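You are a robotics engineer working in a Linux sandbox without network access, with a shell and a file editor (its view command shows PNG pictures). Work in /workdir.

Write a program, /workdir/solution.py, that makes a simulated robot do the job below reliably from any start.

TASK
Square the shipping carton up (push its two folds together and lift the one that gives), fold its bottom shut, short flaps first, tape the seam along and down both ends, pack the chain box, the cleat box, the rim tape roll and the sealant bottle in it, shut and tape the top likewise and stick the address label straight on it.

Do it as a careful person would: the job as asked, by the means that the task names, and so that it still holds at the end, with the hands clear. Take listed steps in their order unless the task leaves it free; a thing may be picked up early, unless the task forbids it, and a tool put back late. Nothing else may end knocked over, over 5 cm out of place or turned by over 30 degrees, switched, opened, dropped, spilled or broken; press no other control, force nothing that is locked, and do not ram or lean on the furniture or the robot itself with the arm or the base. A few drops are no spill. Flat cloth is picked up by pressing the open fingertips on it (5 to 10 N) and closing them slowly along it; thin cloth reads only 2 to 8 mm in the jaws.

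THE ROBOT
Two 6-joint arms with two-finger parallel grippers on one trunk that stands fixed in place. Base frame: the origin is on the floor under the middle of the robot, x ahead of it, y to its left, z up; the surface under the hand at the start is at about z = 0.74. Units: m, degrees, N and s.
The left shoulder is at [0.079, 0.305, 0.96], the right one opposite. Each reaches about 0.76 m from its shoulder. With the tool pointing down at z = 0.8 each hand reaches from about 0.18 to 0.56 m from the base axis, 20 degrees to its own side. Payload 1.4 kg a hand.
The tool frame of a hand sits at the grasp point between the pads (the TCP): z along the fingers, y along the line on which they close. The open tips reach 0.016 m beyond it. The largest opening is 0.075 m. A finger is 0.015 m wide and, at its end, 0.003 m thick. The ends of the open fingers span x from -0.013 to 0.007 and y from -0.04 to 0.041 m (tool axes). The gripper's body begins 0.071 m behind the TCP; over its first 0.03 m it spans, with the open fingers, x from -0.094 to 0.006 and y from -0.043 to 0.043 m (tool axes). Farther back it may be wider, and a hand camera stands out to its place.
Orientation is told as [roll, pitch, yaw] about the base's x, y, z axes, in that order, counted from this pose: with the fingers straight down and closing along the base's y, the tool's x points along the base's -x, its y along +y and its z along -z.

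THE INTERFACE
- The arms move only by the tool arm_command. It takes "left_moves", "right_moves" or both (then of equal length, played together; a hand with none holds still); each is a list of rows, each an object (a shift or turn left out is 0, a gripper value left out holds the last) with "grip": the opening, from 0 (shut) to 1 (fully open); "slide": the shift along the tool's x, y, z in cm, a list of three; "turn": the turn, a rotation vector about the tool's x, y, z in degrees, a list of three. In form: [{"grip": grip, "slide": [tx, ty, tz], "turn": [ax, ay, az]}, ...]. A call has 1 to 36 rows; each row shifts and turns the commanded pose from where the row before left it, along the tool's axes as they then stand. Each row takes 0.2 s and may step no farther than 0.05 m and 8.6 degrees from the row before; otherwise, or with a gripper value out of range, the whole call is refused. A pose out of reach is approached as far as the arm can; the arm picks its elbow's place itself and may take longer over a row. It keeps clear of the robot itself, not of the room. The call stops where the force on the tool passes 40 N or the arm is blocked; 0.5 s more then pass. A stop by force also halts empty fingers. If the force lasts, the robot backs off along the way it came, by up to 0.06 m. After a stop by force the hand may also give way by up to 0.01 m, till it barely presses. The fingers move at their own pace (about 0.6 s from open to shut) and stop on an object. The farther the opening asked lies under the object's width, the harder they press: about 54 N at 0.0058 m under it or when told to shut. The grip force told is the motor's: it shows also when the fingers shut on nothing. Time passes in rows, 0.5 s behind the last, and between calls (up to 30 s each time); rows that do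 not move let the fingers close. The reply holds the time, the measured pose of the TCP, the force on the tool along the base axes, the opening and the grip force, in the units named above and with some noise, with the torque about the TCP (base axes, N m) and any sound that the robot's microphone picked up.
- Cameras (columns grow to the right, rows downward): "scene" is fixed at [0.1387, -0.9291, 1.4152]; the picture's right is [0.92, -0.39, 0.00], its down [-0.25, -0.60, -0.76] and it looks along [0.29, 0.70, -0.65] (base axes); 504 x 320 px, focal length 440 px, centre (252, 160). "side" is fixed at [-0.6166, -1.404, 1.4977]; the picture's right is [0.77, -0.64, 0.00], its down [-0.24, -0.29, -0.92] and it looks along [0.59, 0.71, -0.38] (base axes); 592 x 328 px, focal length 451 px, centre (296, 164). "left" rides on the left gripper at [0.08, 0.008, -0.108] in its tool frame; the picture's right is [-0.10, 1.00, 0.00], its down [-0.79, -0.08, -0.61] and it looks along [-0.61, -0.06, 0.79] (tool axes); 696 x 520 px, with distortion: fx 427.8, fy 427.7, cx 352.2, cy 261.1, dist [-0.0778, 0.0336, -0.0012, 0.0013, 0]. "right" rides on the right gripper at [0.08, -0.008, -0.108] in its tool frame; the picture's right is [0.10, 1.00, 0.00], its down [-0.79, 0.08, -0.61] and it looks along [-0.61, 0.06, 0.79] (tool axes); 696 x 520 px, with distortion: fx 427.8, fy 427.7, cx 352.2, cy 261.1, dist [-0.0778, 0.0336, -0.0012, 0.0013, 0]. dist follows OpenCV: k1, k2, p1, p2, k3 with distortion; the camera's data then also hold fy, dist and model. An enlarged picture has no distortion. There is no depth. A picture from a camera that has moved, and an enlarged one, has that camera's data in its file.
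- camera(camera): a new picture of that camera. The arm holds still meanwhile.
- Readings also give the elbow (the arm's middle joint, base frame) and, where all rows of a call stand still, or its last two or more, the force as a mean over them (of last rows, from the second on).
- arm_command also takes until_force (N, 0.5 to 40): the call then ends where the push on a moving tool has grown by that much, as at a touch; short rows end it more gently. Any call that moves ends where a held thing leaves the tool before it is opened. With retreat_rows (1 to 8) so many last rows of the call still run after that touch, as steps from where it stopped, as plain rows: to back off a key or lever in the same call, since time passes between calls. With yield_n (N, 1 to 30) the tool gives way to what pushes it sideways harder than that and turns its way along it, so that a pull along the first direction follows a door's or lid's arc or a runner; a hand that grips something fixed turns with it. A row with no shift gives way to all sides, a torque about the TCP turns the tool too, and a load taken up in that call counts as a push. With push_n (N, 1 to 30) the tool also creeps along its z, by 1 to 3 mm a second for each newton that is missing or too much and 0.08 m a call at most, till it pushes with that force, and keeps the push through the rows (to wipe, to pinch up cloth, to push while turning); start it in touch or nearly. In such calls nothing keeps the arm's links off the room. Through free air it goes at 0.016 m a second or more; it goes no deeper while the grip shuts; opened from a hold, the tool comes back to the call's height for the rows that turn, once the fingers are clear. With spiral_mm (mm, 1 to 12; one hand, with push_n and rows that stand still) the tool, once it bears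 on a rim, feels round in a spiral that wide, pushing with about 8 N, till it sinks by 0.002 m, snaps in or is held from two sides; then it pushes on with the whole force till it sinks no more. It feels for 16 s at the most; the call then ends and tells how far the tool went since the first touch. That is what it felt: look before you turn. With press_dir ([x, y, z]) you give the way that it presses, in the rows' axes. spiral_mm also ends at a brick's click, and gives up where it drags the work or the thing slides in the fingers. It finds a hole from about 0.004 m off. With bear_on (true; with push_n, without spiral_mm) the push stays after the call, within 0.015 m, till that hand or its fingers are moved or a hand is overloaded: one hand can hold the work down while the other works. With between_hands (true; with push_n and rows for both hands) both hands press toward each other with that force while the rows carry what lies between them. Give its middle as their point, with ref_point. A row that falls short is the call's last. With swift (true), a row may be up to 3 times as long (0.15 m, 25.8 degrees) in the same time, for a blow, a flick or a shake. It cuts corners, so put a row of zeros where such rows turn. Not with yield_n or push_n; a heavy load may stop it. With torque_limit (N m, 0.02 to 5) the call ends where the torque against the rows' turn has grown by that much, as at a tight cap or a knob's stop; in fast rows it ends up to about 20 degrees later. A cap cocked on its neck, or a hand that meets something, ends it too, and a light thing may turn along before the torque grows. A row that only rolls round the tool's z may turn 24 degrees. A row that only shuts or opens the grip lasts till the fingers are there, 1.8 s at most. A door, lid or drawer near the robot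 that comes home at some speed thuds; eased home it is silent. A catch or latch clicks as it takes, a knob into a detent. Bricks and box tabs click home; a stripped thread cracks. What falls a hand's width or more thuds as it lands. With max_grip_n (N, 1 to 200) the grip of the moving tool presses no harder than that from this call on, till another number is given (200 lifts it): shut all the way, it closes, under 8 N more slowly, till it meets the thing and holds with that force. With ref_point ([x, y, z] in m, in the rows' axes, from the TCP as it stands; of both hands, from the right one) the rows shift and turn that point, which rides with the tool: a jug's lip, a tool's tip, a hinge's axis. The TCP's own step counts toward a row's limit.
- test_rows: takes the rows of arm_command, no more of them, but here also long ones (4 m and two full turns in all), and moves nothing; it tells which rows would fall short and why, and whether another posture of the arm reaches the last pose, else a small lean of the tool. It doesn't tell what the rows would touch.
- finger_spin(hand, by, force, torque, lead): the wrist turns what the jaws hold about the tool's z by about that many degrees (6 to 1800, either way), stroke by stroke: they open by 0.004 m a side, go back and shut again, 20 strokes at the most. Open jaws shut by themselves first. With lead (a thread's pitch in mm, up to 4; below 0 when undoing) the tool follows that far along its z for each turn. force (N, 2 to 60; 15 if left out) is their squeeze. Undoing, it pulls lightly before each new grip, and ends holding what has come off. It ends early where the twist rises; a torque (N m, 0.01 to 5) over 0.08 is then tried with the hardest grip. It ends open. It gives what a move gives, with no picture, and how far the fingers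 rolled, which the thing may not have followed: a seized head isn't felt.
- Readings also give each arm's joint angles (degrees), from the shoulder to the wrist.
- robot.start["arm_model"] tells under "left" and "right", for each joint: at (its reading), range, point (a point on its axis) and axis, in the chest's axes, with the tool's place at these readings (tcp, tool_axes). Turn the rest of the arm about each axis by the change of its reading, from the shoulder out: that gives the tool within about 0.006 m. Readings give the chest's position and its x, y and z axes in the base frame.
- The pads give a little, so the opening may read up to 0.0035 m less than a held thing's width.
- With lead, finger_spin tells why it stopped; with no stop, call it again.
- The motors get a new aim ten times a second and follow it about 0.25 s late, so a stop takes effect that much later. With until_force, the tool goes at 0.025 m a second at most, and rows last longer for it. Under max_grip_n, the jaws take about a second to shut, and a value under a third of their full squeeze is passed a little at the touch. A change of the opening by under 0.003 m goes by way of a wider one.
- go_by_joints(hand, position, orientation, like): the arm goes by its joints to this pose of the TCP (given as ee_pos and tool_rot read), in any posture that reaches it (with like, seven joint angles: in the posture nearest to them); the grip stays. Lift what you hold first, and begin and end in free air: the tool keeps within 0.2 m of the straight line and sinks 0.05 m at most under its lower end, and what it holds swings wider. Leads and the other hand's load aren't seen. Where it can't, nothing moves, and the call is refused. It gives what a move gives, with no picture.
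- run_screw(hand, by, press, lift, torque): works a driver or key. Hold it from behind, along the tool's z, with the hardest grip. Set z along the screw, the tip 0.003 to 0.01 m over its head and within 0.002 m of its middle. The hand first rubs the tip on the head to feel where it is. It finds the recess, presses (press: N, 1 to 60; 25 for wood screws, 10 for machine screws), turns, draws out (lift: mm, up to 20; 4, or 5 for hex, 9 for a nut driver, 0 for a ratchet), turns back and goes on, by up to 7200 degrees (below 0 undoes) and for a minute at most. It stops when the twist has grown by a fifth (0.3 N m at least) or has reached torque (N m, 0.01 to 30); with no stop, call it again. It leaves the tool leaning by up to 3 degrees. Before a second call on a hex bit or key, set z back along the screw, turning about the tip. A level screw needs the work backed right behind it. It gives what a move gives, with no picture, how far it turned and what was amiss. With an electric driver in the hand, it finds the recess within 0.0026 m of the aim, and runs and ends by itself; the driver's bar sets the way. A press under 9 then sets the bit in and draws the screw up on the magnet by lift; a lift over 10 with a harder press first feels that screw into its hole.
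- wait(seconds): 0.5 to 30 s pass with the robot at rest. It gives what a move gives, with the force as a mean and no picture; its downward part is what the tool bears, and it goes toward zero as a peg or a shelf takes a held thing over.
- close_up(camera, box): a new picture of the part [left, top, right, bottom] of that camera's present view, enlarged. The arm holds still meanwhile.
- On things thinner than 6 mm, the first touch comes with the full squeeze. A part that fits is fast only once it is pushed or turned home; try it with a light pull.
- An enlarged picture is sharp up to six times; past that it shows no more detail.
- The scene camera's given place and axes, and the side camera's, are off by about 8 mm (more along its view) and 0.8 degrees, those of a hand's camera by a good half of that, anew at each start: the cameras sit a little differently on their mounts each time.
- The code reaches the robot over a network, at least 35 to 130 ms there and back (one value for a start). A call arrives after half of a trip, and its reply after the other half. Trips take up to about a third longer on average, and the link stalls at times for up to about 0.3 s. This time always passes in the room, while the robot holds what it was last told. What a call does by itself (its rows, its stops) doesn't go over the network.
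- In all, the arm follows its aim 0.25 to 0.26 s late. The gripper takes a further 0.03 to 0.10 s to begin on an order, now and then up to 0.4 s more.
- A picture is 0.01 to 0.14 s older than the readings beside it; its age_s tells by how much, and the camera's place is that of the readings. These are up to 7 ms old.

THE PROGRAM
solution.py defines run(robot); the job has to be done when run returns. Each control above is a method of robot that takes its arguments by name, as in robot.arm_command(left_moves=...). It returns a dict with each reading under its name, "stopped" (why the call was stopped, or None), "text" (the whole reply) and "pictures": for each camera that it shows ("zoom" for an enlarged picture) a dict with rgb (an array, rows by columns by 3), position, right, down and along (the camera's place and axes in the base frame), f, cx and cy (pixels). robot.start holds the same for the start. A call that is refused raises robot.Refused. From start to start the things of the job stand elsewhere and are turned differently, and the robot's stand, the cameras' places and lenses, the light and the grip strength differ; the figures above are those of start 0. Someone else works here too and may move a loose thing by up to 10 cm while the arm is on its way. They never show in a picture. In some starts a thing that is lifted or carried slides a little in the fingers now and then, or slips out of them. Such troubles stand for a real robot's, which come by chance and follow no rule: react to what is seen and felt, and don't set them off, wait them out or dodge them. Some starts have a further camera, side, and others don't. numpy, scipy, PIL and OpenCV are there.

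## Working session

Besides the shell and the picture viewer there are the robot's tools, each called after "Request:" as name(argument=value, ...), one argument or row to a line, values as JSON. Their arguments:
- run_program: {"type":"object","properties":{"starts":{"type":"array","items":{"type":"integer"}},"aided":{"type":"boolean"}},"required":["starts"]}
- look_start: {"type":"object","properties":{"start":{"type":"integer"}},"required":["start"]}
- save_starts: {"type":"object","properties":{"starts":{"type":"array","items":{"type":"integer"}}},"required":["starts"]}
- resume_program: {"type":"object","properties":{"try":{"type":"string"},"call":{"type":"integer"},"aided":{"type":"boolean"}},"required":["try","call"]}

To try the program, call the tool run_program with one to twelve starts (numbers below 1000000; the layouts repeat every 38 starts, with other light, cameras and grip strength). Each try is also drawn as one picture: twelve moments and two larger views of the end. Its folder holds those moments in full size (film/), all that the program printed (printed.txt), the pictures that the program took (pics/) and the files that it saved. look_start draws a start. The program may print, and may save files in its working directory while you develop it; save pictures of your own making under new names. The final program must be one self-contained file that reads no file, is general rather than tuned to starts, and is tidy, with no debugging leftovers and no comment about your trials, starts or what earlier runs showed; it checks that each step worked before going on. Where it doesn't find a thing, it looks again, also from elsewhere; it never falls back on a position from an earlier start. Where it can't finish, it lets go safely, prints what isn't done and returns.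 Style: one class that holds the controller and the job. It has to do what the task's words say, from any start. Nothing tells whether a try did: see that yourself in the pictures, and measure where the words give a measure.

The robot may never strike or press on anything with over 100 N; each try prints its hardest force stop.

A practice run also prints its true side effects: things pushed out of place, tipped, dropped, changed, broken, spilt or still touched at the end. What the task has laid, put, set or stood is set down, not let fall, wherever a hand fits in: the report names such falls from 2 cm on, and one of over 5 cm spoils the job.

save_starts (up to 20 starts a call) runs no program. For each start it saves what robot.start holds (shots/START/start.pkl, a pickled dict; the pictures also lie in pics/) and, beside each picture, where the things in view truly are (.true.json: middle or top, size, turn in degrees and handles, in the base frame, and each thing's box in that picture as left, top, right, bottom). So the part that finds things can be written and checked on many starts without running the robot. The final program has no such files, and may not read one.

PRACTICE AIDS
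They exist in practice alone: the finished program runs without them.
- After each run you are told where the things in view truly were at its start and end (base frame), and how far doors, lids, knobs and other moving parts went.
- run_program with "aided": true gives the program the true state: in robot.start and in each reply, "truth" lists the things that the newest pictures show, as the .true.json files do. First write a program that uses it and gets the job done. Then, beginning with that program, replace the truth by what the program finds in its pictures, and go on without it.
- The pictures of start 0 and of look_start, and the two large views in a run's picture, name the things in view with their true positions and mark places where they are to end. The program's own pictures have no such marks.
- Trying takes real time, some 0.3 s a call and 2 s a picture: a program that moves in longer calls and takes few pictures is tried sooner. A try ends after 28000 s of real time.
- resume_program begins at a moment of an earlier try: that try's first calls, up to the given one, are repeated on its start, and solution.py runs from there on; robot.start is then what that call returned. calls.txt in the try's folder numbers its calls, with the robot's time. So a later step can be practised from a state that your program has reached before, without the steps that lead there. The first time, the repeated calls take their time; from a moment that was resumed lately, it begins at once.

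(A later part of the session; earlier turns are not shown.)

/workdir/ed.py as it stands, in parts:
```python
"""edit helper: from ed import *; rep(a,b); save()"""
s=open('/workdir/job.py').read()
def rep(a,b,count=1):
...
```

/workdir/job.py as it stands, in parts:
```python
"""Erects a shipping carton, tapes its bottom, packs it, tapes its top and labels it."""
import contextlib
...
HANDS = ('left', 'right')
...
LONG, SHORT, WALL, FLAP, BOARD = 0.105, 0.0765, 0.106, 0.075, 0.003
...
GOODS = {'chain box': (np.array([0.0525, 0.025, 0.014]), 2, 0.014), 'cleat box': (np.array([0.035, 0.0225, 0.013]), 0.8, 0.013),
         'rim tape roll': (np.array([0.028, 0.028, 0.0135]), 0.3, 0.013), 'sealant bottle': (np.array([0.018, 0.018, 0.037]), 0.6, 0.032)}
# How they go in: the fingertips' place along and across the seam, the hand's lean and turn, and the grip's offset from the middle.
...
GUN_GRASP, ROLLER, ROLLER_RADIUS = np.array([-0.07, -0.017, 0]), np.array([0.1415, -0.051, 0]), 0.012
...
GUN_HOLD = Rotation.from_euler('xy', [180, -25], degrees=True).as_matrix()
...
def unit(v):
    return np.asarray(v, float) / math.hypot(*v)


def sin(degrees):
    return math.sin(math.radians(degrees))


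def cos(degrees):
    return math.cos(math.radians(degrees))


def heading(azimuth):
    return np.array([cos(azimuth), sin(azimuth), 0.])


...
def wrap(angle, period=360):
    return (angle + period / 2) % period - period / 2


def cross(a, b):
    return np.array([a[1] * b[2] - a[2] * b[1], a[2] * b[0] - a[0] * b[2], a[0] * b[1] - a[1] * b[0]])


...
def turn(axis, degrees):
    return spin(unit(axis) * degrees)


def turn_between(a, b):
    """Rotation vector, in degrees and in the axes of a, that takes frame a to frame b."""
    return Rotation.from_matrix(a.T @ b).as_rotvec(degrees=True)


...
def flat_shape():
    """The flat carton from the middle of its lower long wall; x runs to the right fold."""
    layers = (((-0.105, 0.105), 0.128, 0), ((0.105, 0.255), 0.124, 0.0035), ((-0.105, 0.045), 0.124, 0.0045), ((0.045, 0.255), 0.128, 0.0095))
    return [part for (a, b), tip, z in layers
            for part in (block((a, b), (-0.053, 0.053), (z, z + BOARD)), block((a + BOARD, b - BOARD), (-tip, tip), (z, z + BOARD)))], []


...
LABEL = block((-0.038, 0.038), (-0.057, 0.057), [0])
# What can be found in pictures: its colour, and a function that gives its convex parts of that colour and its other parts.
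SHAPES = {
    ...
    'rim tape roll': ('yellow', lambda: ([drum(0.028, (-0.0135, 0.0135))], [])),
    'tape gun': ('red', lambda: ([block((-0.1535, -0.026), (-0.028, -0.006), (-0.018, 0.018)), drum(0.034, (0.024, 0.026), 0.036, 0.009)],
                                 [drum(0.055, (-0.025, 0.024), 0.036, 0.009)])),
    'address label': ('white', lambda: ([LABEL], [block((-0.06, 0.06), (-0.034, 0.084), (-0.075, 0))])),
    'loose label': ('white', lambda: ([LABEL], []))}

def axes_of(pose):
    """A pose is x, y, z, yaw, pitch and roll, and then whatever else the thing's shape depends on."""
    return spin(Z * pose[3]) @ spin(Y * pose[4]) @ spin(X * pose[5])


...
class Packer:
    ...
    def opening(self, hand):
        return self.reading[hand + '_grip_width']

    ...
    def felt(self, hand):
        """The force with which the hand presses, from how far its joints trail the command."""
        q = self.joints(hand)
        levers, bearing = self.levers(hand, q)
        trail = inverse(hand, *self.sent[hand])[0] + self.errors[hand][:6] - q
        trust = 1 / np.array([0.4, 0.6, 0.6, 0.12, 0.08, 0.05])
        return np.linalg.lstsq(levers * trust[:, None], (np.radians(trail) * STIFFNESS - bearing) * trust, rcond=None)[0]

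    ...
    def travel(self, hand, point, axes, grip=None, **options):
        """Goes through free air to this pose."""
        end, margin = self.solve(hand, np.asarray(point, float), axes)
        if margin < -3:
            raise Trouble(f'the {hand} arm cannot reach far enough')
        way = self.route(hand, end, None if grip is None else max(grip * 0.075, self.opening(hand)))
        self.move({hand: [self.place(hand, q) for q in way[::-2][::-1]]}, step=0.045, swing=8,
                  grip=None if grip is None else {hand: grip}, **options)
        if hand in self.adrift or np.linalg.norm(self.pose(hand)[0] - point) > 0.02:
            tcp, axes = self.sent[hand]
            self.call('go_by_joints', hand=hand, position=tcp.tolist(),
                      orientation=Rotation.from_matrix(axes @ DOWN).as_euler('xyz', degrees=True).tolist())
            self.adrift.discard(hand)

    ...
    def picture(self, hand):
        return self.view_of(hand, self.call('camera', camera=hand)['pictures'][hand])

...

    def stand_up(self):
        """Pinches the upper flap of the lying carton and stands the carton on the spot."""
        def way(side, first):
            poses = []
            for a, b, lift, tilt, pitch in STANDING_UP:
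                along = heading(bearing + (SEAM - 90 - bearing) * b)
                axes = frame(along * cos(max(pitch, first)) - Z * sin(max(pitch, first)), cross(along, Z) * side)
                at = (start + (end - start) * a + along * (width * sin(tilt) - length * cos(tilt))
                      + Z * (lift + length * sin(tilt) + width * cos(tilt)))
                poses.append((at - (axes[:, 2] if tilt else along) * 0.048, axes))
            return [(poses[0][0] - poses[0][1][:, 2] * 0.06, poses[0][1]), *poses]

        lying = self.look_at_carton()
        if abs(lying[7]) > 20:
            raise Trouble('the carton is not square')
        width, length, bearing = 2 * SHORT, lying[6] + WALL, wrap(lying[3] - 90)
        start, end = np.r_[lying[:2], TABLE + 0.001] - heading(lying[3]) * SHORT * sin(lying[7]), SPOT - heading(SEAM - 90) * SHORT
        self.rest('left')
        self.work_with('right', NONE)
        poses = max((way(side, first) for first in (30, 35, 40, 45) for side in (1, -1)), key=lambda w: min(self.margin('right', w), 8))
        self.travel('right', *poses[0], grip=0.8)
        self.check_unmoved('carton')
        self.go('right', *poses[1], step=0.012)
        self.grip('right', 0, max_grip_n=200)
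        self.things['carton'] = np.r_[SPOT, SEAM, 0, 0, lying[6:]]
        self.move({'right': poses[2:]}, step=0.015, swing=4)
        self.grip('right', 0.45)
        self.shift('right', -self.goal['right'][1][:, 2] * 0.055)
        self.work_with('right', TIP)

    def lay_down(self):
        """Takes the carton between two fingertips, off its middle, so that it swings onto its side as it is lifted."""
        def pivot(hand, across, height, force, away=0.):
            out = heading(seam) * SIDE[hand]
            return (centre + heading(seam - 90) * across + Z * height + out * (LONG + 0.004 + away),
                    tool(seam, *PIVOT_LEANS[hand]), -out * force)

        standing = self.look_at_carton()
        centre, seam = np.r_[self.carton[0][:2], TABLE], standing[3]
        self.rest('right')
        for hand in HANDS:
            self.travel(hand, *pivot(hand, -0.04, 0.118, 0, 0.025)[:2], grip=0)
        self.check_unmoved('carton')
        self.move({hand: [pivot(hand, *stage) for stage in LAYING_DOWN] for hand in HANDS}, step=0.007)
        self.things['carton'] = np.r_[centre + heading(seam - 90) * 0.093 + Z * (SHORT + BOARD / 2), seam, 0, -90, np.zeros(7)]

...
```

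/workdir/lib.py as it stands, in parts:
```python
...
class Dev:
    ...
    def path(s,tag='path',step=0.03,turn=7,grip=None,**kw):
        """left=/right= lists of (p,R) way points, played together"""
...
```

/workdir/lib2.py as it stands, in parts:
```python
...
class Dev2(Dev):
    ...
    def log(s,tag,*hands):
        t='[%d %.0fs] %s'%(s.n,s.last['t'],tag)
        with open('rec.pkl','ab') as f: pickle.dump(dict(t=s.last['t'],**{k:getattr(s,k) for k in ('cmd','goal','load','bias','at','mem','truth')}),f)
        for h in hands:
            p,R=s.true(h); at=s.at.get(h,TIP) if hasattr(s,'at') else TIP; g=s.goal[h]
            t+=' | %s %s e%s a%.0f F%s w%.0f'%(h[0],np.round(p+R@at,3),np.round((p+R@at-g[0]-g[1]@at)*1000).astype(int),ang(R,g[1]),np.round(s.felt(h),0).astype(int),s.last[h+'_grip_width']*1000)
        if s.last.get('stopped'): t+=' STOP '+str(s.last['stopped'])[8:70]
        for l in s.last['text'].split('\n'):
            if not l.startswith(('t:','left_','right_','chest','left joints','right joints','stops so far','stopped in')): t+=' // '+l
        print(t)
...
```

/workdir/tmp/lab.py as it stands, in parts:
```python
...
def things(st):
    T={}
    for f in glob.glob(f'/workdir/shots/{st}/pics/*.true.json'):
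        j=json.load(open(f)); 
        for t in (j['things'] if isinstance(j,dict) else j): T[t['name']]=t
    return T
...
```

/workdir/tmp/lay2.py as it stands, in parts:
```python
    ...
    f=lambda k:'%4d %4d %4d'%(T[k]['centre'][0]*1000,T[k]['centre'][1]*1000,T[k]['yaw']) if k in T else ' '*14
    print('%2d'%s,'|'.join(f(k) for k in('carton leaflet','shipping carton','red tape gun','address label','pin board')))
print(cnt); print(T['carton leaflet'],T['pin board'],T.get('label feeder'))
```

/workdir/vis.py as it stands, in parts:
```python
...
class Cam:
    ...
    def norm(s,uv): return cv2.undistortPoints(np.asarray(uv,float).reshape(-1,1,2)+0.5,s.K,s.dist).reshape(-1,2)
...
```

```bash
cd /workdir; df -h . | tail -1; du -sh runs; ls runs/063_start37/pics | head -5; head -3 runs/063_start37/calls.txt | cut -c1-200; tail -2 runs/063_start37/calls.txt | cut -c1-200; cp dev.py tmp/dev_v1.py; cat > dev.py <<'E'
"""practice wrapper: logging, truth, resume"""
import os; os.environ['OMP_NUM_THREADS']=os.environ['OPENBLAS_NUM_THREADS']='1'
import sys,time,pickle,traceback,copy; sys.path.insert(0,'/workdir')
from job import *
import job
cv2.setNumThreads(1)
np.set_printoptions(precision=3,suppress=True,linewidth=200)
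_log=open('log.txt','w')
def log(*a): _log.write(' '.join(str(x) for x in a)+'\n'); _log.flush()
job.print=log
def loads(path):
    out=[]
    with open(path,'rb') as f:
        while True:
            try: out.append(pickle.load(f))
            except EOFError: return out
def dump(name,x):
    with open(name,'ab') as f: pickle.dump(x,f)
mm=lambda v:np.round(np.asarray(v)*1000).astype(int).tolist()
class Dev(Packer):
    loud=(); first=0; last=99; tries=4
    def __init__(s,robot,resume=None,**kw):
        s.truth={}; s.now={}; s.n=0; s.index=0; s.step=''
        super().__init__(robot)
        if resume:
            name,s.first=resume; f=s.first; s.__dict__.update(pickle.load(open(f'/workdir/runs/{name}/state{f}.pkl','rb'))); s.first=f
            log('resumed',s.t,robot.start.get('t'))
        s.t0=time.time(); s.__dict__.update(kw); s.take(robot.start)
    def take(s,r):
        if 'truth' in r:
            s.now={t['name'].replace('shipping carton ',''):t for t in r['truth']}; s.truth.update(s.now)
    def call(s,control,**kw):
        r=super().call(control,**kw); s.n+=1; s.take(r)
        if control=='go_by_joints': log('   resync',kw['hand'],r.get('stopped'))
        return r
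    def steps(s): s.index=s.first; return super().steps()[s.first:s.last+1]
    def attempt(s,title,step):
        s.t=s.reading['t']; s.step=title
        pickle.dump({k:v for k,v in s.__dict__.items() if k not in('robot','reading','now','loud','last','tries')},open(f'state{s.index}.pkl','wb'))
        log('== %d %s [call %d, t %.0f, real %.0f, cpu %.0f]'%(s.index,title,s.n,s.t,time.time()-s.t0,time.process_time())); count=[0]
        def wrapped():
            count[0]+=1
            if count[0]>s.tries: raise SystemExit
            try: step()
            except Trouble as e: log('   !! TROUBLE',[f'{f.name}:{f.lineno}' for f in traceback.extract_tb(e.__traceback__) if 'job.py' in f.filename]); s.report('at',HANDS); s.angles(); raise
        ok=super().attempt(title,wrapped); s.angles(); s.index+=1
        if s.index>s.last: s.t=s.reading['t']; pickle.dump({k:v for k,v in s.__dict__.items() if k not in('robot','reading','now','loud','last','tries')},open(f'state{s.index}.pkl','wb')); log('== end call',s.n)
        return ok
    def let_go(s):
        try: super().let_go()
        except Trouble as e: log('   !! LET_GO',e,[f'{f.name}:{f.lineno}' for f in traceback.extract_tb(e.__traceback__) if 'job.py' in f.filename]); raise
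    def run(s):
        try: super().run()
        except SystemExit: log('gave up')
        except Exception: log(traceback.format_exc())
        log('finished t %.0f real %.0f cpu %.0f'%(s.reading['t'],time.time()-s.t0,time.process_time()))
    def report(s,tag,hands):
        t='   [%d] %s'%(s.n,tag)
        for h in hands:
            p,R=s.pose(h); g=s.goal[h]
            t+=' |%s %s e%s a%.0f F%s w%.0f'%(h[0],mm(p),mm(p-g[0]),np.linalg.norm(turn_between(R,g[1])),np.round(s.felt(h)).astype(int).tolist(),s.opening(h)*1000)
        for l in s.reading.get('text','').split('\n'):
            if l and not l.startswith(('t:','left_','right_','chest','left joints','right joints','stops so far','stopped in')): t+=' // '+l[:90]
        log(t.replace(', ',' '))
    def move(s,ways,*a,**kw):
        super().move(ways,*a,**kw); f=sys._getframe(1); names=[]
        while f.f_code.co_name in('go','shift','travel','move','settle','roll','rest'): names.append(f.f_code.co_name); f=f.f_back
        if f.f_code.co_name in s.loud and 'rest' not in names: s.report(f.f_code.co_name+':%d'%f.f_lineno,ways); s.extra(f.f_code.co_name)
    def extra(s,fn):
        if fn in('square','fold','stand_up','lay_down'): s.angles()
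        if fn=='tape' and s.load['right'][0]>4: s.gun()
    def angles(s):
        t=' '.join('%s=%.0f'%(k[0]+k.split()[1][0].upper(),v['now']) for k,v in sorted(s.now.items(),key=lambda a:a[0].split()[1:]+a[0].split()[:1]) if 'now' in v and k.split()[0] in('left','right','front','back'))
        c=s.now.get('shipping carton'); log('       ',t,c and (mm(c['centre']),c['yaw'],c['tilt']))
    def view_of(s,camera,picture):
        v=super().view_of(camera,picture); v.n=s.n
        if s.n: dump('views.pkl',(s.n,camera,{k:x for k,x in picture.items() if k!='rgb'},{k:x for k,x in s.reading.items() if k not in('pictures','truth')}))
        return v
    def refine(s,*a,**k):
        r=super().refine(*a,**k); s.fits=getattr(s,'fits',[])[-7:]+[r]; return r
    def versus(s,name,pose):
        t=s.truth.get({'tape gun':'red tape gun','flat carton':'shipping carton','carton':'shipping carton','loose label':'address label'}.get(name,name))
        if not t: return ''
        if name=='carton':
            A=axes_of(pose); d=min((pose[:3]+A@(k*SHORT*(Y*cos(pose[7])+X*sin(pose[7]))+Z*(pose[6]+WALL/2)+Y*pose[8]/2)-t['centre'] for k in(1,-1)),key=np.linalg.norm)
        else: d=pose[:3]-t['centre']
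        return 'err %s %.1f'%(mm(d),0 if name in('rim tape roll','sealant bottle') else wrap(pose[3]-t['yaw'],180))+(' tilt %s'%t['tilt'] if t.get('tilt') and name!='carton' else '')
    def find(s,name,views,guesses,*a):
        s.fits=[]; things=copy.deepcopy(s.things); ok=super().find(name,views,guesses,*a)
        dump('finds.pkl',dict(n=s.n,name=name,views=[(v.n,v.camera) for v in views],guesses=guesses,args=a,things=things,errors=dict(s.errors),mount=s.mount,fixtures=s.fixtures,ok=ok,truth=s.truth))
        pose,u,share=max(s.fits,key=lambda f:f[2]) if not ok else [f for f in s.fits if f[0] is s.things[name]][0] if any(f[0] is s.things[name] for f in s.fits) else (s.things[name],[0,0],0)
        log('   [%d] %s %s %dv %.2f u%.1f %s %.0f %s %s'%(s.n,'found' if ok else 'MISSED',name,len(views),share,1000*max(u[:2]),mm(pose[:3]),pose[3],np.round(pose[7:]*np.r_[1,1000,1,1,1,1]).astype(int).tolist() if name=='carton' else '',s.versus(name,pose)))
        return ok
    def calibrate(s,*a):
        pose,share=super().calibrate(*a); log('   calib %.2f'%share,s.versus('flat carton',pose),*[np.round(s.errors[h][[0,1,2,3,4,5,12,13,14]],1).tolist() for h in HANDS]); return pose,share
    def map_table(s,v):
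        super().map_table(v); log('   front %.3f'%s.front); cv2.imwrite('bare.png',np.clip(s.bare[::-1,::-1]*4000,0,255).astype(np.uint8))
    def carry(s,hand,name,opening,take,put,*a):
        log('   carry',hand,name,mm(take[0]),'->',mm(put[0]),'open',mm(opening)); super().carry(hand,name,opening,take,put,*a)
    def true_roller(s):
        g=s.now.get('red tape gun')
        if not g: return None
        c=np.array(g['centre']); h=np.array(g['handles'][0]); G0=s.pose('right')[1]@GUN_HOLD.T
        gz=G0[:,2]; v=h-c; v=unit(v-gz*(v@gz)); gx=turn(gz,-np.degrees(np.arctan2(.017,.09)))@-v
        return c+np.column_stack([gx,cross(gz,gx),gz])@ROLLER
    def gun(s):
        r=s.true_roller(); top,seam=s.carton; f=lambda p:mm([(p-top)@heading(seam),(p-top)@heading(seam-90),p[2]-top[2]]); F=s.felt('right')
        log('        roller read',f(s.pose('right')[0]),'true',None if r is None else f(r),'F(D,N,Z)',np.round([F@heading(seam),F@heading(seam-90),F[2]],1))
E
cat > solution.py <<'E'
import sys; sys.path.insert(0,'/workdir')
from dev import *
def run(robot):
    Dev(robot,last=3,tries=2,loud=('square',)).run()
E
cat > L.sh <<'E'
#!/bin/bash
# L.sh run-number [start] [grep pattern] [width]
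cd /workdir; for d in runs/$1_start${2:-*}; do echo "## $d"; grep -E "${3:-.}" $d/log.txt | cut -c1-${4:-170}; done
E
chmod +x L.sh
```

```text
/dev/vda        252G  2.2G   79G   3% /
567M	runs
495_zoom.json
495_zoom.png
499_zoom.json
499_zoom.png
501_zoom.json
1 1.2 s arm_command
2 2.5 s go_by_joints
3 3.8 s go_by_joints
445 879.2 s arm_command
446 879.2 s close_up
```

Request:
run_program(
  starts=[37,12,9,29],
  aided=true,
)

```text
start 37: the program ran to its end; ended at 159 s after 64 calls; force stops 0; side effects: none; picture: runs/064_start37/film.png
truly, at the start (base frame, m): shipping carton middle [0.515, -0.165, 0.742], turned -90.0 degrees; chain box middle [0.539, 0.225, 0.754], turned -13.0 degrees; shipping carton inside top [0.468, -0.165, 0.818], turned -90.0 degrees; cleat box middle [0.376, 0.013, 0.753], turned -174.0 degrees; rim tape roll middle [0.598, -0.029, 0.753], turned -8.0 degrees; sealant bottle middle [0.329, 0.147, 0.777], turned -115.0 degrees; address label middle [0.59, 0.11, 0.815], turned -90.0 degrees; shipping carton front bottom flap middle [0.424, -0.165, 0.742], turned to 0.0 degrees (shut 90.0, open 0.0); shipping carton left bottom flap middle [0.428, -0.135, 0.748], turned to 0.0 degrees (shut 90.0, open 0.0); shipping carton back bottom flap middle [0.424, -0.315, 0.751], turned to 0.0 degrees (shut 90.0, open 0.0); shipping carton right bottom flap middle [0.428, -0.345, 0.744], turned to -0.0 degrees (shut 90.0, open 0.0); shipping carton left wall middle [0.515, -0.135, 0.748], turned to 2.0 degrees (shut 90.0, open 0.0); shipping carton back wall middle [0.515, -0.315, 0.751], turned to 178.0 degrees (shut 90.0, open 0.0); shipping carton right wall middle [0.515, -0.345, 0.744], turned to 2.0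 degrees (shut 90.0, open 0.0); pad pin middle [0.465, 0.348, 0.766], turned 14.0 degrees; shipping carton left top flap middle [0.602, -0.135, 0.748], turned to 0.0 degrees (shut 90.0, open 0.0)
truly, at the end (base frame, m): shipping carton middle [0.515, -0.165, 0.742], turned -90.0 degrees; chain box middle [0.539, 0.225, 0.754], turned -13.0 degrees; shipping carton inside top [0.468, -0.165, 0.818], turned -90.0 degrees; cleat box middle [0.376, 0.013, 0.753], turned -174.0 degrees; rim tape roll middle [0.598, -0.029, 0.753], turned -8.0 degrees; sealant bottle middle [0.329, 0.147, 0.777], turned -115.0 degrees; address label middle [0.59, 0.11, 0.815], turned -90.0 degrees
truly, parts that move: shipping carton front bottom flap turns from 90 (shut) to 0 (open) degrees: 0 at the start, 0 to 0 on the way, 0 at the end; shipping carton left bottom flap turns from 90 (shut) to 0 (open) degrees: 0 at the start, 0 to 0 on the way, 0 at the end; shipping carton back bottom flap turns from 90 (shut) to 0 (open) degrees: 0 at the start, 0 to 0 on the way, 0 at the end; shipping carton right bottom flap turns from 90 (shut) to 0 (open) degrees: -0 at the start, -0 to -0 on the way, -0 at the end; shipping carton left wall turns from 90 (shut) to 0 (open) degrees: 2 at the start, 2 to 2 on the way, 2 at the end; shipping carton back wall turns from 90 (shut) to 0 (open) degrees: 178 at the start, 178 to 178 on the way, 178 at the end; shipping carton right wall turns from 90 (shut) to 0 (open) degrees: 2 at the start, 2 to 2 on the way, 2 at the end; shipping carton left top flap turns from 90 (shut) to 0 (open) degrees: 0 at the start, 0 to 0 on the way, 0 at the end

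start 12: the program ran to its end; ended at 119 s after 56 calls; force stops 0; side effects: none; picture: runs/064_start12/film.png
truly, at the start (base frame, m): shipping carton middle [0.417, -0.301, 0.742], turned -84.0 degrees; chain box middle [0.334, 0.182, 0.754], turned 92.0 degrees; shipping carton inside top [0.37, -0.306, 0.818], turned -84.0 degrees; cleat box middle [0.397, -0.022, 0.753], turned 18.0 degrees; rim tape roll middle [0.539, -0.018, 0.753], turned 39.0 degrees; sealant bottle middle [0.406, -0.135, 0.777], turned -2.0 degrees; address label middle [0.478, 0.15, 0.815], turned -118.0 degrees; pad pin middle [0.415, 0.298, 0.766], turned 14.0 degrees; shipping carton left bottom flap middle [0.326, -0.281, 0.748], turned to 0.0 degrees (shut 90.0, open 0.0); transport wedge middle [0.485, 0.294, 0.779], turned -90.0 degrees; shipping carton front bottom flap middle [0.326, -0.311, 0.742], turned to 0.0 degrees (shut 90.0, open 0.0); pin board middle [0.45, 0.295, 0.754], turned -90.0 degrees; shipping carton left wall middle [0.413, -0.271, 0.748], turned to 2.0 degrees (shut 90.0, open 0.0); pad board middle [0.45, 0.565, 0.752], turned -90.0 degrees; shipping carton back bottom flap middle [0.342, -0.46, 0.751], turned to 0.0 degrees (shut 90.0, open 0.0); shipping carton left top flap middle [0.5, -0.262, 0.748], turned to 0.0 degrees (shut 90.0, open 0.0)
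truly, at the end (base frame, m): shipping carton middle [0.417, -0.301, 0.742], turned -84.0 degrees; chain box middle [0.334, 0.182, 0.754], turned 92.0 degrees; shipping carton inside top [0.37, -0.306, 0.818], turned -84.0 degrees; cleat box middle [0.397, -0.022, 0.753], turned 18.0 degrees; rim tape roll middle [0.539, -0.018, 0.753], turned 39.0 degrees; sealant bottle middle [0.406, -0.135, 0.777], turned -2.0 degrees; address label middle [0.478, 0.15, 0.815], turned -118.0 degrees; shipping carton back bottom flap middle [0.342, -0.46, 0.751], turned to 0.0 degrees (shut 90.0, open 0.0); shipping carton right bottom flap middle [0.35, -0.49, 0.744], turned to -0.0 degrees (shut 90.0, open 0.0); shipping carton front bottom flap middle [0.326, -0.311, 0.742], turned to 0.0 degrees (shut 90.0, open 0.0)
truly, parts that move: shipping carton left bottom flap turns from 90 (shut) to 0 (open) degrees: 0 at the start, 0 to 0 on the way, 0 at the end; shipping carton front bottom flap turns from 90 (shut) to 0 (open) degrees: 0 at the start, 0 to 0 on the way, 0 at the end; shipping carton left wall turns from 90 (shut) to 0 (open) degrees: 2 at the start, 2 to 2 on the way, 2 at the end; shipping carton back bottom flap turns from 90 (shut) to 0 (open) degrees: 0 at the start, 0 to 0 on the way, 0 at the end; shipping carton left top flap turns from 90 (shut) to 0 (open) degrees: 0 at the start, 0 to 0 on the way, 0 at the end; shipping carton front top flap turns from 90 (shut) to 0 (open) degrees: 0 at the start, 0 to 0 on the way, 0 at the end; shipping carton back wall turns from 90 (shut) to 0 (open) degrees: 178 at the start, 178 to 178 on the way, 178 at the end; shipping carton right bottom flap turns from 90 (shut) to 0 (open) degrees: -0 at the start, -0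 to -0 on the way, -0 at the end

start 9: the program ran to its end; ended at 84 s after 36 calls; force stops 0; side effects: none; picture: runs/064_start9/film.png
truly, at the start (base frame, m): shipping carton middle [0.48, -0.177, 0.742], turned -104.0 degrees; chain box middle [0.375, 0.105, 0.754], turned 80.0 degrees; shipping carton inside top [0.434, -0.166, 0.818], turned -104.0 degrees; cleat box middle [0.484, 0.169, 0.753], turned -144.0 degrees; rim tape roll middle [0.448, -0.016, 0.753], turned 89.0 degrees; sealant bottle middle [0.326, -0.065, 0.777], turned 171.0 degrees; address label middle [0.541, 0.026, 0.815], turned -76.0 degrees; shipping carton back bottom flap middle [0.354, -0.3, 0.751], turned to 0.0 degrees (shut 90.0, open 0.0); shipping carton front bottom flap middle [0.391, -0.155, 0.742], turned to 0.0 degrees (shut 90.0, open 0.0); shipping carton left bottom flap middle [0.403, -0.126, 0.748], turned to 0.0 degrees (shut 90.0, open 0.0); shipping carton right bottom flap middle [0.35, -0.33, 0.744], turned to -0.0 degrees (shut 90.0, open 0.0); shipping carton back wall middle [0.442, -0.322, 0.751], turned to 178.0 degrees (shut 90.0, open 0.0); shipping carton left wall middle [0.487, -0.148, 0.748], turned to 2.0 degrees (shut 90.0, open 0.0); shipping carton right wall middle [0.435, -0.352, 0.744], turned to 2.0 degrees (shut 90.0, open 0.0); pad pin middle [0.465, 0.298, 0.766], turned 14.0 degrees; shipping carton back top flap middle [0.531, -0.345, 0.751], turned to 0.0 degrees (shut 90.0, open 0.0)
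truly, at the end (base frame, m): chain box middle [0.375, 0.105, 0.754], turned 80.0 degrees; shipping carton inside top [0.434, -0.166, 0.818], turned -104.0 degrees; cleat box middle [0.484, 0.169, 0.753], turned -144.0 degrees; rim tape roll middle [0.448, -0.016, 0.753], turned 89.0 degrees; sealant bottle middle [0.326, -0.065, 0.777], turned 171.0 degrees; address label middle [0.541, 0.026, 0.815], turned -76.0 degrees
truly, parts that move: shipping carton back bottom flap turns from 90 (shut) to 0 (open) degrees: 0 at the start, 0 to 0 on the way, 0 at the end; shipping carton front bottom flap turns from 90 (shut) to 0 (open) degrees: 0 at the start, 0 to 0 on the way, 0 at the end; shipping carton left bottom flap turns from 90 (shut) to 0 (open) degrees: 0 at the start, 0 to 0 on the way, 0 at the end; shipping carton right bottom flap turns from 90 (shut) to 0 (open) degrees: -0 at the start, -0 to -0 on the way, -0 at the end; shipping carton back wall turns from 90 (shut) to 0 (open) degrees: 178 at the start, 178 to 178 on the way, 178 at the end; shipping carton left wall turns from 90 (shut) to 0 (open) degrees: 2 at the start, 2 to 2 on the way, 2 at the end; shipping carton right wall turns from 90 (shut) to 0 (open) degrees: 2 at the start, 2 to 2 on the way, 2 at the end; shipping carton back top flap turns from 90 (shut) to 0 (open) degrees: 0 at the start, 0 to 0 on the way, 0 at the end

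start 29: the program ran to its end; ended at 273 s after 119 calls; force stops 0; side effects: none; picture: runs/064_start29/film.png
truly, at the start (base frame, m): shipping carton middle [0.492, -0.177, 0.742], turned -74.0 degrees; chain box middle [0.492, 0.205, 0.754], turned 108.0 degrees; shipping carton inside top [0.447, -0.19, 0.818], turned -74.0 degrees; cleat box middle [0.515, 0.052, 0.753], turned -18.0 degrees; rim tape roll middle [0.652, -0.03, 0.753], turned -148.0 degrees; sealant bottle middle [0.466, -0.021, 0.777], turned 73.0 degrees; address label middle [0.705, 0.097, 0.815], turned -58.0 degrees; shipping carton left bottom flap middle [0.4, -0.172, 0.748], turned to 0.0 degrees (shut 90.0, open 0.0); shipping carton front bottom flap middle [0.405, -0.202, 0.742], turned to 0.0 degrees (shut 90.0, open 0.0); shipping carton left wall middle [0.484, -0.148, 0.748], turned to 2.0 degrees (shut 90.0, open 0.0); pad pin middle [0.515, 0.349, 0.766], turned 14.0 degrees; shipping carton back bottom flap middle [0.447, -0.346, 0.751], turned to 0.0 degrees (shut 90.0, open 0.0); shipping carton left top flap middle [0.568, -0.123, 0.748], turned to 0.0 degrees (shut 90.0, open 0.0); pin board middle [0.55, 0.345, 0.754], turned -90.0 degrees; shipping carton front top flap middle [0.58, -0.151, 0.742], turned to 0.0 degrees (shut 90.0, open 0.0); transport wedge middle [0.585, 0.344, 0.779], turned -90.0 degrees
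truly, at the end (base frame, m): shipping carton middle [0.325, -0.179, 0.869], turned -48.0 degrees; chain box middle [0.492, 0.205, 0.754], turned 108.0 degrees; shipping carton inside top [0.382, -0.128, 0.916], turned -48.0 degrees; cleat box middle [0.515, 0.052, 0.753], turned -18.0 degrees; rim tape roll middle [0.652, -0.03, 0.753], turned -148.0 degrees; sealant bottle middle [0.422, 0.14, 0.777], turned 87.0 degrees; address label middle [0.705, 0.097, 0.815], turned -58.0 degrees
truly, parts that move: shipping carton left bottom flap turns from 90 (shut) to 0 (open) degrees: 0 at the start, 0 to 0 on the way, 0 at the end; shipping carton front bottom flap turns from 90 (shut) to 0 (open) degrees: 0 at the start, 0 to 0.2 on the way, 0.2 at the end; shipping carton left wall turns from 90 (shut) to 0 (open) degrees: 2 at the start, 2 to 115.9 on the way, 78.7 at the end; shipping carton back bottom flap turns from 90 (shut) to 0 (open) degrees: 0 at the start, -20.1 to 8.4 on the way, 1.1 at the end; shipping carton left top flap turns from 90 (shut) to 0 (open) degrees: 0 at the start, 0 to 1.1 on the way, 1.1 at the end; shipping carton front top flap turns from 90 (shut) to 0 (open) degrees: 0 at the start, 0 to 0.1 on the way, 0.1 at the end; shipping carton right bottom flap turns from 90 (shut) to 0 (open) degrees: -0 at the start, -0 to -0 on the way, -0 at the end; shipping carton back wall turns from 90 (shut) to 0 (open) degrees: 178 at the start, 64.1 to 178 on the way, 101.3 at the end
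```

```bash
cd /workdir && cat L.sh && ./L.sh 064 | cut -c1-220 | head -150
```

```text
#!/bin/bash
# L.sh run-number [start] [grep pattern] [width]
cd /workdir; for d in runs/$1_start${2:-*}; do echo "## $d"; grep -E "${3:-.}" $d/log.txt | cut -c1-${4:-170}; done
## runs/064_start12
== 0 look over the table [call 0, t 0, real 0, cpu 0]
   resync right None
   resync right None
   !! TROUBLE ['survey:879', 'peer:780', 'travel:576', 'call:376']
   [29] at |l [249 -243 964] e[121 12 48] a23 F[-38 34 21] w75 |r [52 -580 977] e[2 0 -3] a1 F[0 0 2] w75 // left hand out of reach approached as far as the arm can: row 
        bB=0 fB=0 lB=0 rB=-0 fT=0 lT=0 bW=178 lW=2 rW=2 ([417, -301, 742], -84.0, 0)
Trying to look over the table: the robot refused a move: it found no way there; nothing moved
   resync left None
   !! TROUBLE ['survey:874', 'peer:780', 'travel:576', 'call:376']
   [46] at |l [50 581 979] e[0 1 -1] a0 F[0 0 1] w75 |r [186 69 1016] e[64 25 19] a12 F[-42 -12 15] w75 // right hand out of reach approached as far as the arm can: row 1
         ([417, -301, 742], -84.0, 0)
Trying to look over the table: the robot refused a move: it found no way there; nothing moved
   resync right None
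gave up
finished t 119 real 127 cpu 6
## runs/064_start29
== 0 look over the table [call 0, t 0, real 0, cpu 0]
   resync right None
   resync left None
   resync left None
   calib 0.84 err [-1, -4, -2] 0.4 [-0.3, 1.2, -0.7, 2.4, -1.6, 4.2, 11.5, 2.8, -0.2] [0.1, 0.1, 1.7, -4.6, 0.2, 1.5, -10.0, -2.9, 7.6]
   [37] MISSED card 17v 0.59 u19.6 [723, -236, 739] 1  
   [37] found tape gun 17v 0.57 u0.4 [562, -579, 768] 11  err [3, -3, -1] 0.7
   [37] MISSED address label 17v 0.53 u1.3 [699, 91, 813] -59  err [-6, -6, -2] -1.0
   [42] found address label 3v 0.93 u0.5 [701, 92, 812] -58  err [-4, -5, -3] 0.4
   [42] found chain box 17v 0.65 u0.6 [494, 204, 753] -72  err [2, -1, -1] 0.1
   [42] found cleat box 17v 0.61 u0.4 [515, 47, 751] -18  err [0, -5, -2] -0.4
   [42] found rim tape roll 17v 0.76 u0.5 [649, -34, 752] 0  err [-3, -4, -1] 0.0
   [42] found sealant bottle 17v 0.55 u0.3 [465, -26, 775] 0  err [-1, -5, -2] 0.0
   front 0.350
        lB=0 lT=0 lW=2 ([492, -177, 742], -74.0, 0)
== 1 make room [call 42, t 103, real 136, cpu 26]
   [46] found sealant bottle 3v 0.69 u0.5 [465, -26, 775] 0  err [-1, -5, -2] 0.0
   carry left sealant bottle [465, -26, 782] -> [425, 140, 782] open 54
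   [48] found sealant bottle 1v 0.91 u0.6 [467, -24, 775] 0  err [1, -3, -2] 0.0
   [66] found sealant bottle 3v 0.55 u0.6 [421, 134, 774] 15  err [-1, -6, -3] 0.0
         ([492, -177, 742], -74.0, 0)
== 2 square the carton up [call 66, t 152, real 189, cpu 29]
   [72] found flat carton 4v 0.68 u0.2 [491, -181, 740] -74  err [-1, -4, -2] 0.5
   [73] square:943 |l [474 -63 775] e[2 0 2] a0 F[0 -1 -1] w0
        bB=0 fB=0 lB=0 rB=-0 bT=0 fT=0 lT=0 bW=178 lW=2 ([492, -177, 742], -74.0, 0)
   [74] square:944 |r [580 -432 780] e[-1 0 0] a0 F[0 0 0] w0
        bB=0 lB=0 rB=-0 lT=0 rT=-0 bW=178 lW=2 rW=2 ([492, -177, 742], -74.0, 0)
   [79] square:946 |l [469 -60 739] e[-5 8 -4] a2 F[2 -3 -7] w0 |r [576 -434 743] e[-5 -1 0] a1 F[1 0 -3] w0
        bB=0 lB=0 rB=-0 lT=0 rT=-0 bW=178 lW=2 rW=2 ([492, -177, 742], -74.0, 0)
   [80] square:949 |r [578 -432 744] e[-3 -3 -5] a1 F[0 0 0] w0
        bB=0 lB=0 rB=-0 lT=0 rT=-0 bW=178 lW=2 rW=2 ([492, -177, 742], -74.0, 0)
   [81] square:950 |r [581 -430 750] e[0 0 1] a1 F[0 0 1] w0
        lB=0 rB=-0 bT=0 lT=0 rT=-0 bW=178 lW=2 rW=2 ([492, -177, 742], -74.0, 0)
   [82] square:953 |l [469 -67 740] e[-7 8 -3] a2 F[4 -9 -8] w0 |r [574 -406 752] e[-3 12 2] a3 F[-1 3 0] w0
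        bB=0 lB=0 rB=-0 fT=0 lT=0 rT=-0 bW=178 lW=2 rW=2 ([488, -164, 742], -73.0, 0)
   [83] square:953 |l [469 -69 740] e[-6 6 -3] a2 F[5 -13 -8] w0 |r [572 -404 753] e[-5 14 4] a3 F[-2 8 0] w0
        bB=0 lB=0 rB=-0 fT=0 lT=0 rT=-0 bW=178 lW=2 rW=2 ([488, -165, 742], -73.0, 0)
   [84] square:953 |l [471 -74 743] e[-4 1 0] a1 F[6 -17 -6] w0 |r [577 -404 757] e[0 14 8] a3 F[-4 14 -1] w0
        bB=0 lB=0 rB=-0 fT=0 lT=0 rT=-0 bW=176 lW=4 rW=4 ([491, -169, 742], -73.0, 0)
   [85] square:959 |l [472 -75 742] e[-3 -1 -1] a1 F[5 -16 -5] w0 |r [573 -406 760] e[-3 9 -5] a2 F[-5 14 1] w0
        bB=0 lB=0 rB=-0 bT=0 lT=0 rT=-0 bW=175 lW=5 rW=5 ([490, -170, 742], -73.0, 0)
   [86] square:959 |l [472 -75 742] e[-3 -1 -1] a1 F[5 -15 -5] w0 |r [572 -403 780] e[-3 8 -6] a2 F[-5 14 0] w0
        bB=0 lB=0 rB=-0 bT=0 lT=0 rT=-0 bW=167 lW=13 rW=13 ([490, -170, 742], -73.0, 0)
   [87] square:959 |l [473 -74 742] e[-2 -1 -1] a1 F[4 -13 -5] w0 |r [569 -397 804] e[-3 6 -4] a1 F[-4 12 -1] w0
        bB=0 lB=0 rB=-0 bT=0 lT=0 rT=-0 bW=158 lW=22 rW=22 ([490, -170, 742], -74.0, 0)
   [88] square:959 |l [473 -73 741] e[-2 0 -2] a1 F[3 -9 -5] w0 |r [565 -377 840] e[-1 6 0] a1 F[-3 8 -3] w0
        bB=0 lB=0 rB=-0 bT=0 lT=0 rT=-0 bW=140 lW=40 rW=40 ([491, -171, 742], -73.0, 0)
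   [89] square:959 |l [472 -73 740] e[-3 0 -3] a1 F[2 -7 -5] w0 |r [553 -332 880] e[-2 12 6] a3 F[-2 5 -4] w0
        bB=0 lB=0 rB=-0 bT=0 lT=0 rT=-0 bW=116 lW=64 rW=64 ([492, -171, 742], -73.0, 0)
   [90] square:959 |l [472 -72 740] e[-3 1 -3] a1 F[2 -5 -5] w0 |r [538 -282 895] e[-3 16 3] a4 F[-1 2 -4] w0
        bB=0 lB=0 rB=-0 bT=0 lT=0 rT=-0 bW=94 lW=86 rW=86 ([492, -172, 743], -73.0, 1)
   [91] square:959 |l [472 -72 740] e[-3 2 -3] a1 F[1 -3 -5] w0 |r [525 -240 893] e[-2 7 1] a2 F[-1 2 -3] w0
        bB=0 lB=0 rB=-0 bT=0 lT=1 rT=-0 bW=77 lW=103 rW=103 ([492, -172, 743], -73.0, 1)
   [92] square:969 |l [472 -71 740] e[-3 2 -3] a1 F[1 -2 -5] w0 |r [525 -243 893] e[-1 5 0] a1 F[0 0 -5] w0
        bB=0 lB=0 rB=-0 bT=0 lT=1 rT=-0 bW=77 lW=103 rW=103 ([492, -172, 743], -73.0, 1)
   [93] square:970 |l [460 -19 863] e[2 -3 0] a0 F[-1 1 1] w0
        bB=0 lB=0 rB=-0 bT=0 lT=1 rT=-0 bW=78 lW=102 rW=102 ([492, -172, 742], -73.0, 0)
   [97] square:972 |r [524 -250 888] e[-2 -2 -4] a1 F[0 0 0] w0
        bB=0 fB=0 rB=-0 bT=0 fT=0 rT=-0 bW=81 lW=99 rW=99 ([500, -162, 742], -73.0, 0)
   [98] square:974 |r [530 -260 928] e[0 0 -6] a1 F[-1 0 2] w0
        bB=0 fB=0 rB=-0 bT=0 fT=0 rT=-0 bW=95 lW=85 rW=85 ([500, -162, 742], -73.0, 0)
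        bB=0 fB=0 rB=-0 bT=0 fT=0 rT=-0 bW=95 lW=85 rW=85 ([500, -162, 742], -73.0, 0)
== 3 stand it on its head [call 98, t 220, real 267, cpu 31]
   [105] found carton 4v 0.79 u0.3 [624, -134, 817] 108 [5, 0, -1, 0, -1, 0] err [0, -5, -1] 0.7
        bB=1 fB=0 lB=0 rB=-0 bT=0 rT=-0 bW=101 lW=79 rW=79 ([325, -179, 869], -48.0, 90)
== end call 117
The carton is packed, taped and labelled.
finished t 273 real 327 cpu 33
## runs/064_start37
== 0 look over the table [call 0, t 0, real 0, cpu 0]
   resync right None
   resync right None
   !! TROUBLE ['survey:881', 'peer:780', 'travel:576', 'call:376']
   [38] at |l [234 286 918] e[3 -41 17] a38 F[4 15 -40] w75 |r [51 -580 980] e[1 0 0] a0 F[0 0 0] w75 // left hand out of reach approached as far as the arm can: row 14 (
         ([515, -165, 742], -90.0, 0)
Trying to look over the table: the robot refused a move: it found no way there; nothing moved
   resync left None
   !! TROUBLE ['survey:874', 'peer:780', 'travel:576', 'call:376']
   [53] at |l [50 580 979] e[0 0 -1] a0 F[0 0 1] w75 |r [181 -41 1200] e[227 -24 201] a59 F[-237 -101 -29] w75 // right hand out of reach approached as far as the arm can
         ([515, -165, 742], -90.0, 0)
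Trying to look over the table: the robot refused a move: it found no way there; nothing moved
   resync right None
gave up
finished t 159 real 166 cpu 8
## runs/064_start9
== 0 look over the table [call 0, t 0, real 0, cpu 0]
   !! TROUBLE ['survey:874', 'peer:780', 'travel:576', 'call:376']
   [6] at |l [50 580 981] e[0 0 1] a1 F[0 0 0] w75 |r [209 -158 919] e[36 58 2] a23 F[-138 24 55] w75 // right hand out of reach approached as far as the arm can: row 11 
        bB=0 fB=0 lB=0 rB=-0 fT=0 lT=0 bW=178 lW=2 rW=2 ([480, -177, 742], -104.0, 0)
Trying to look over the table: the robot refused a move: it found no way there; nothing moved
   resync right None
   !! TROUBLE ['survey:874', 'peer:780', 'travel:572', 'move:465', 'command:471']
   [26] at |l [50 580 980] e[0 0 0] a0 F[0 0 0] w75 |r [230 -53 1260] e[0 0 0] a0 F[0 0 -1] w75
         None
Trying to look over the table: the arms stopped: stopped in row 10 (right hand): the arm was blocked (forearm on the robot's body); the commanded pose is now the measured
   resync left None
   resync right None
gave up
finished t 84 real 89 cpu 4
```

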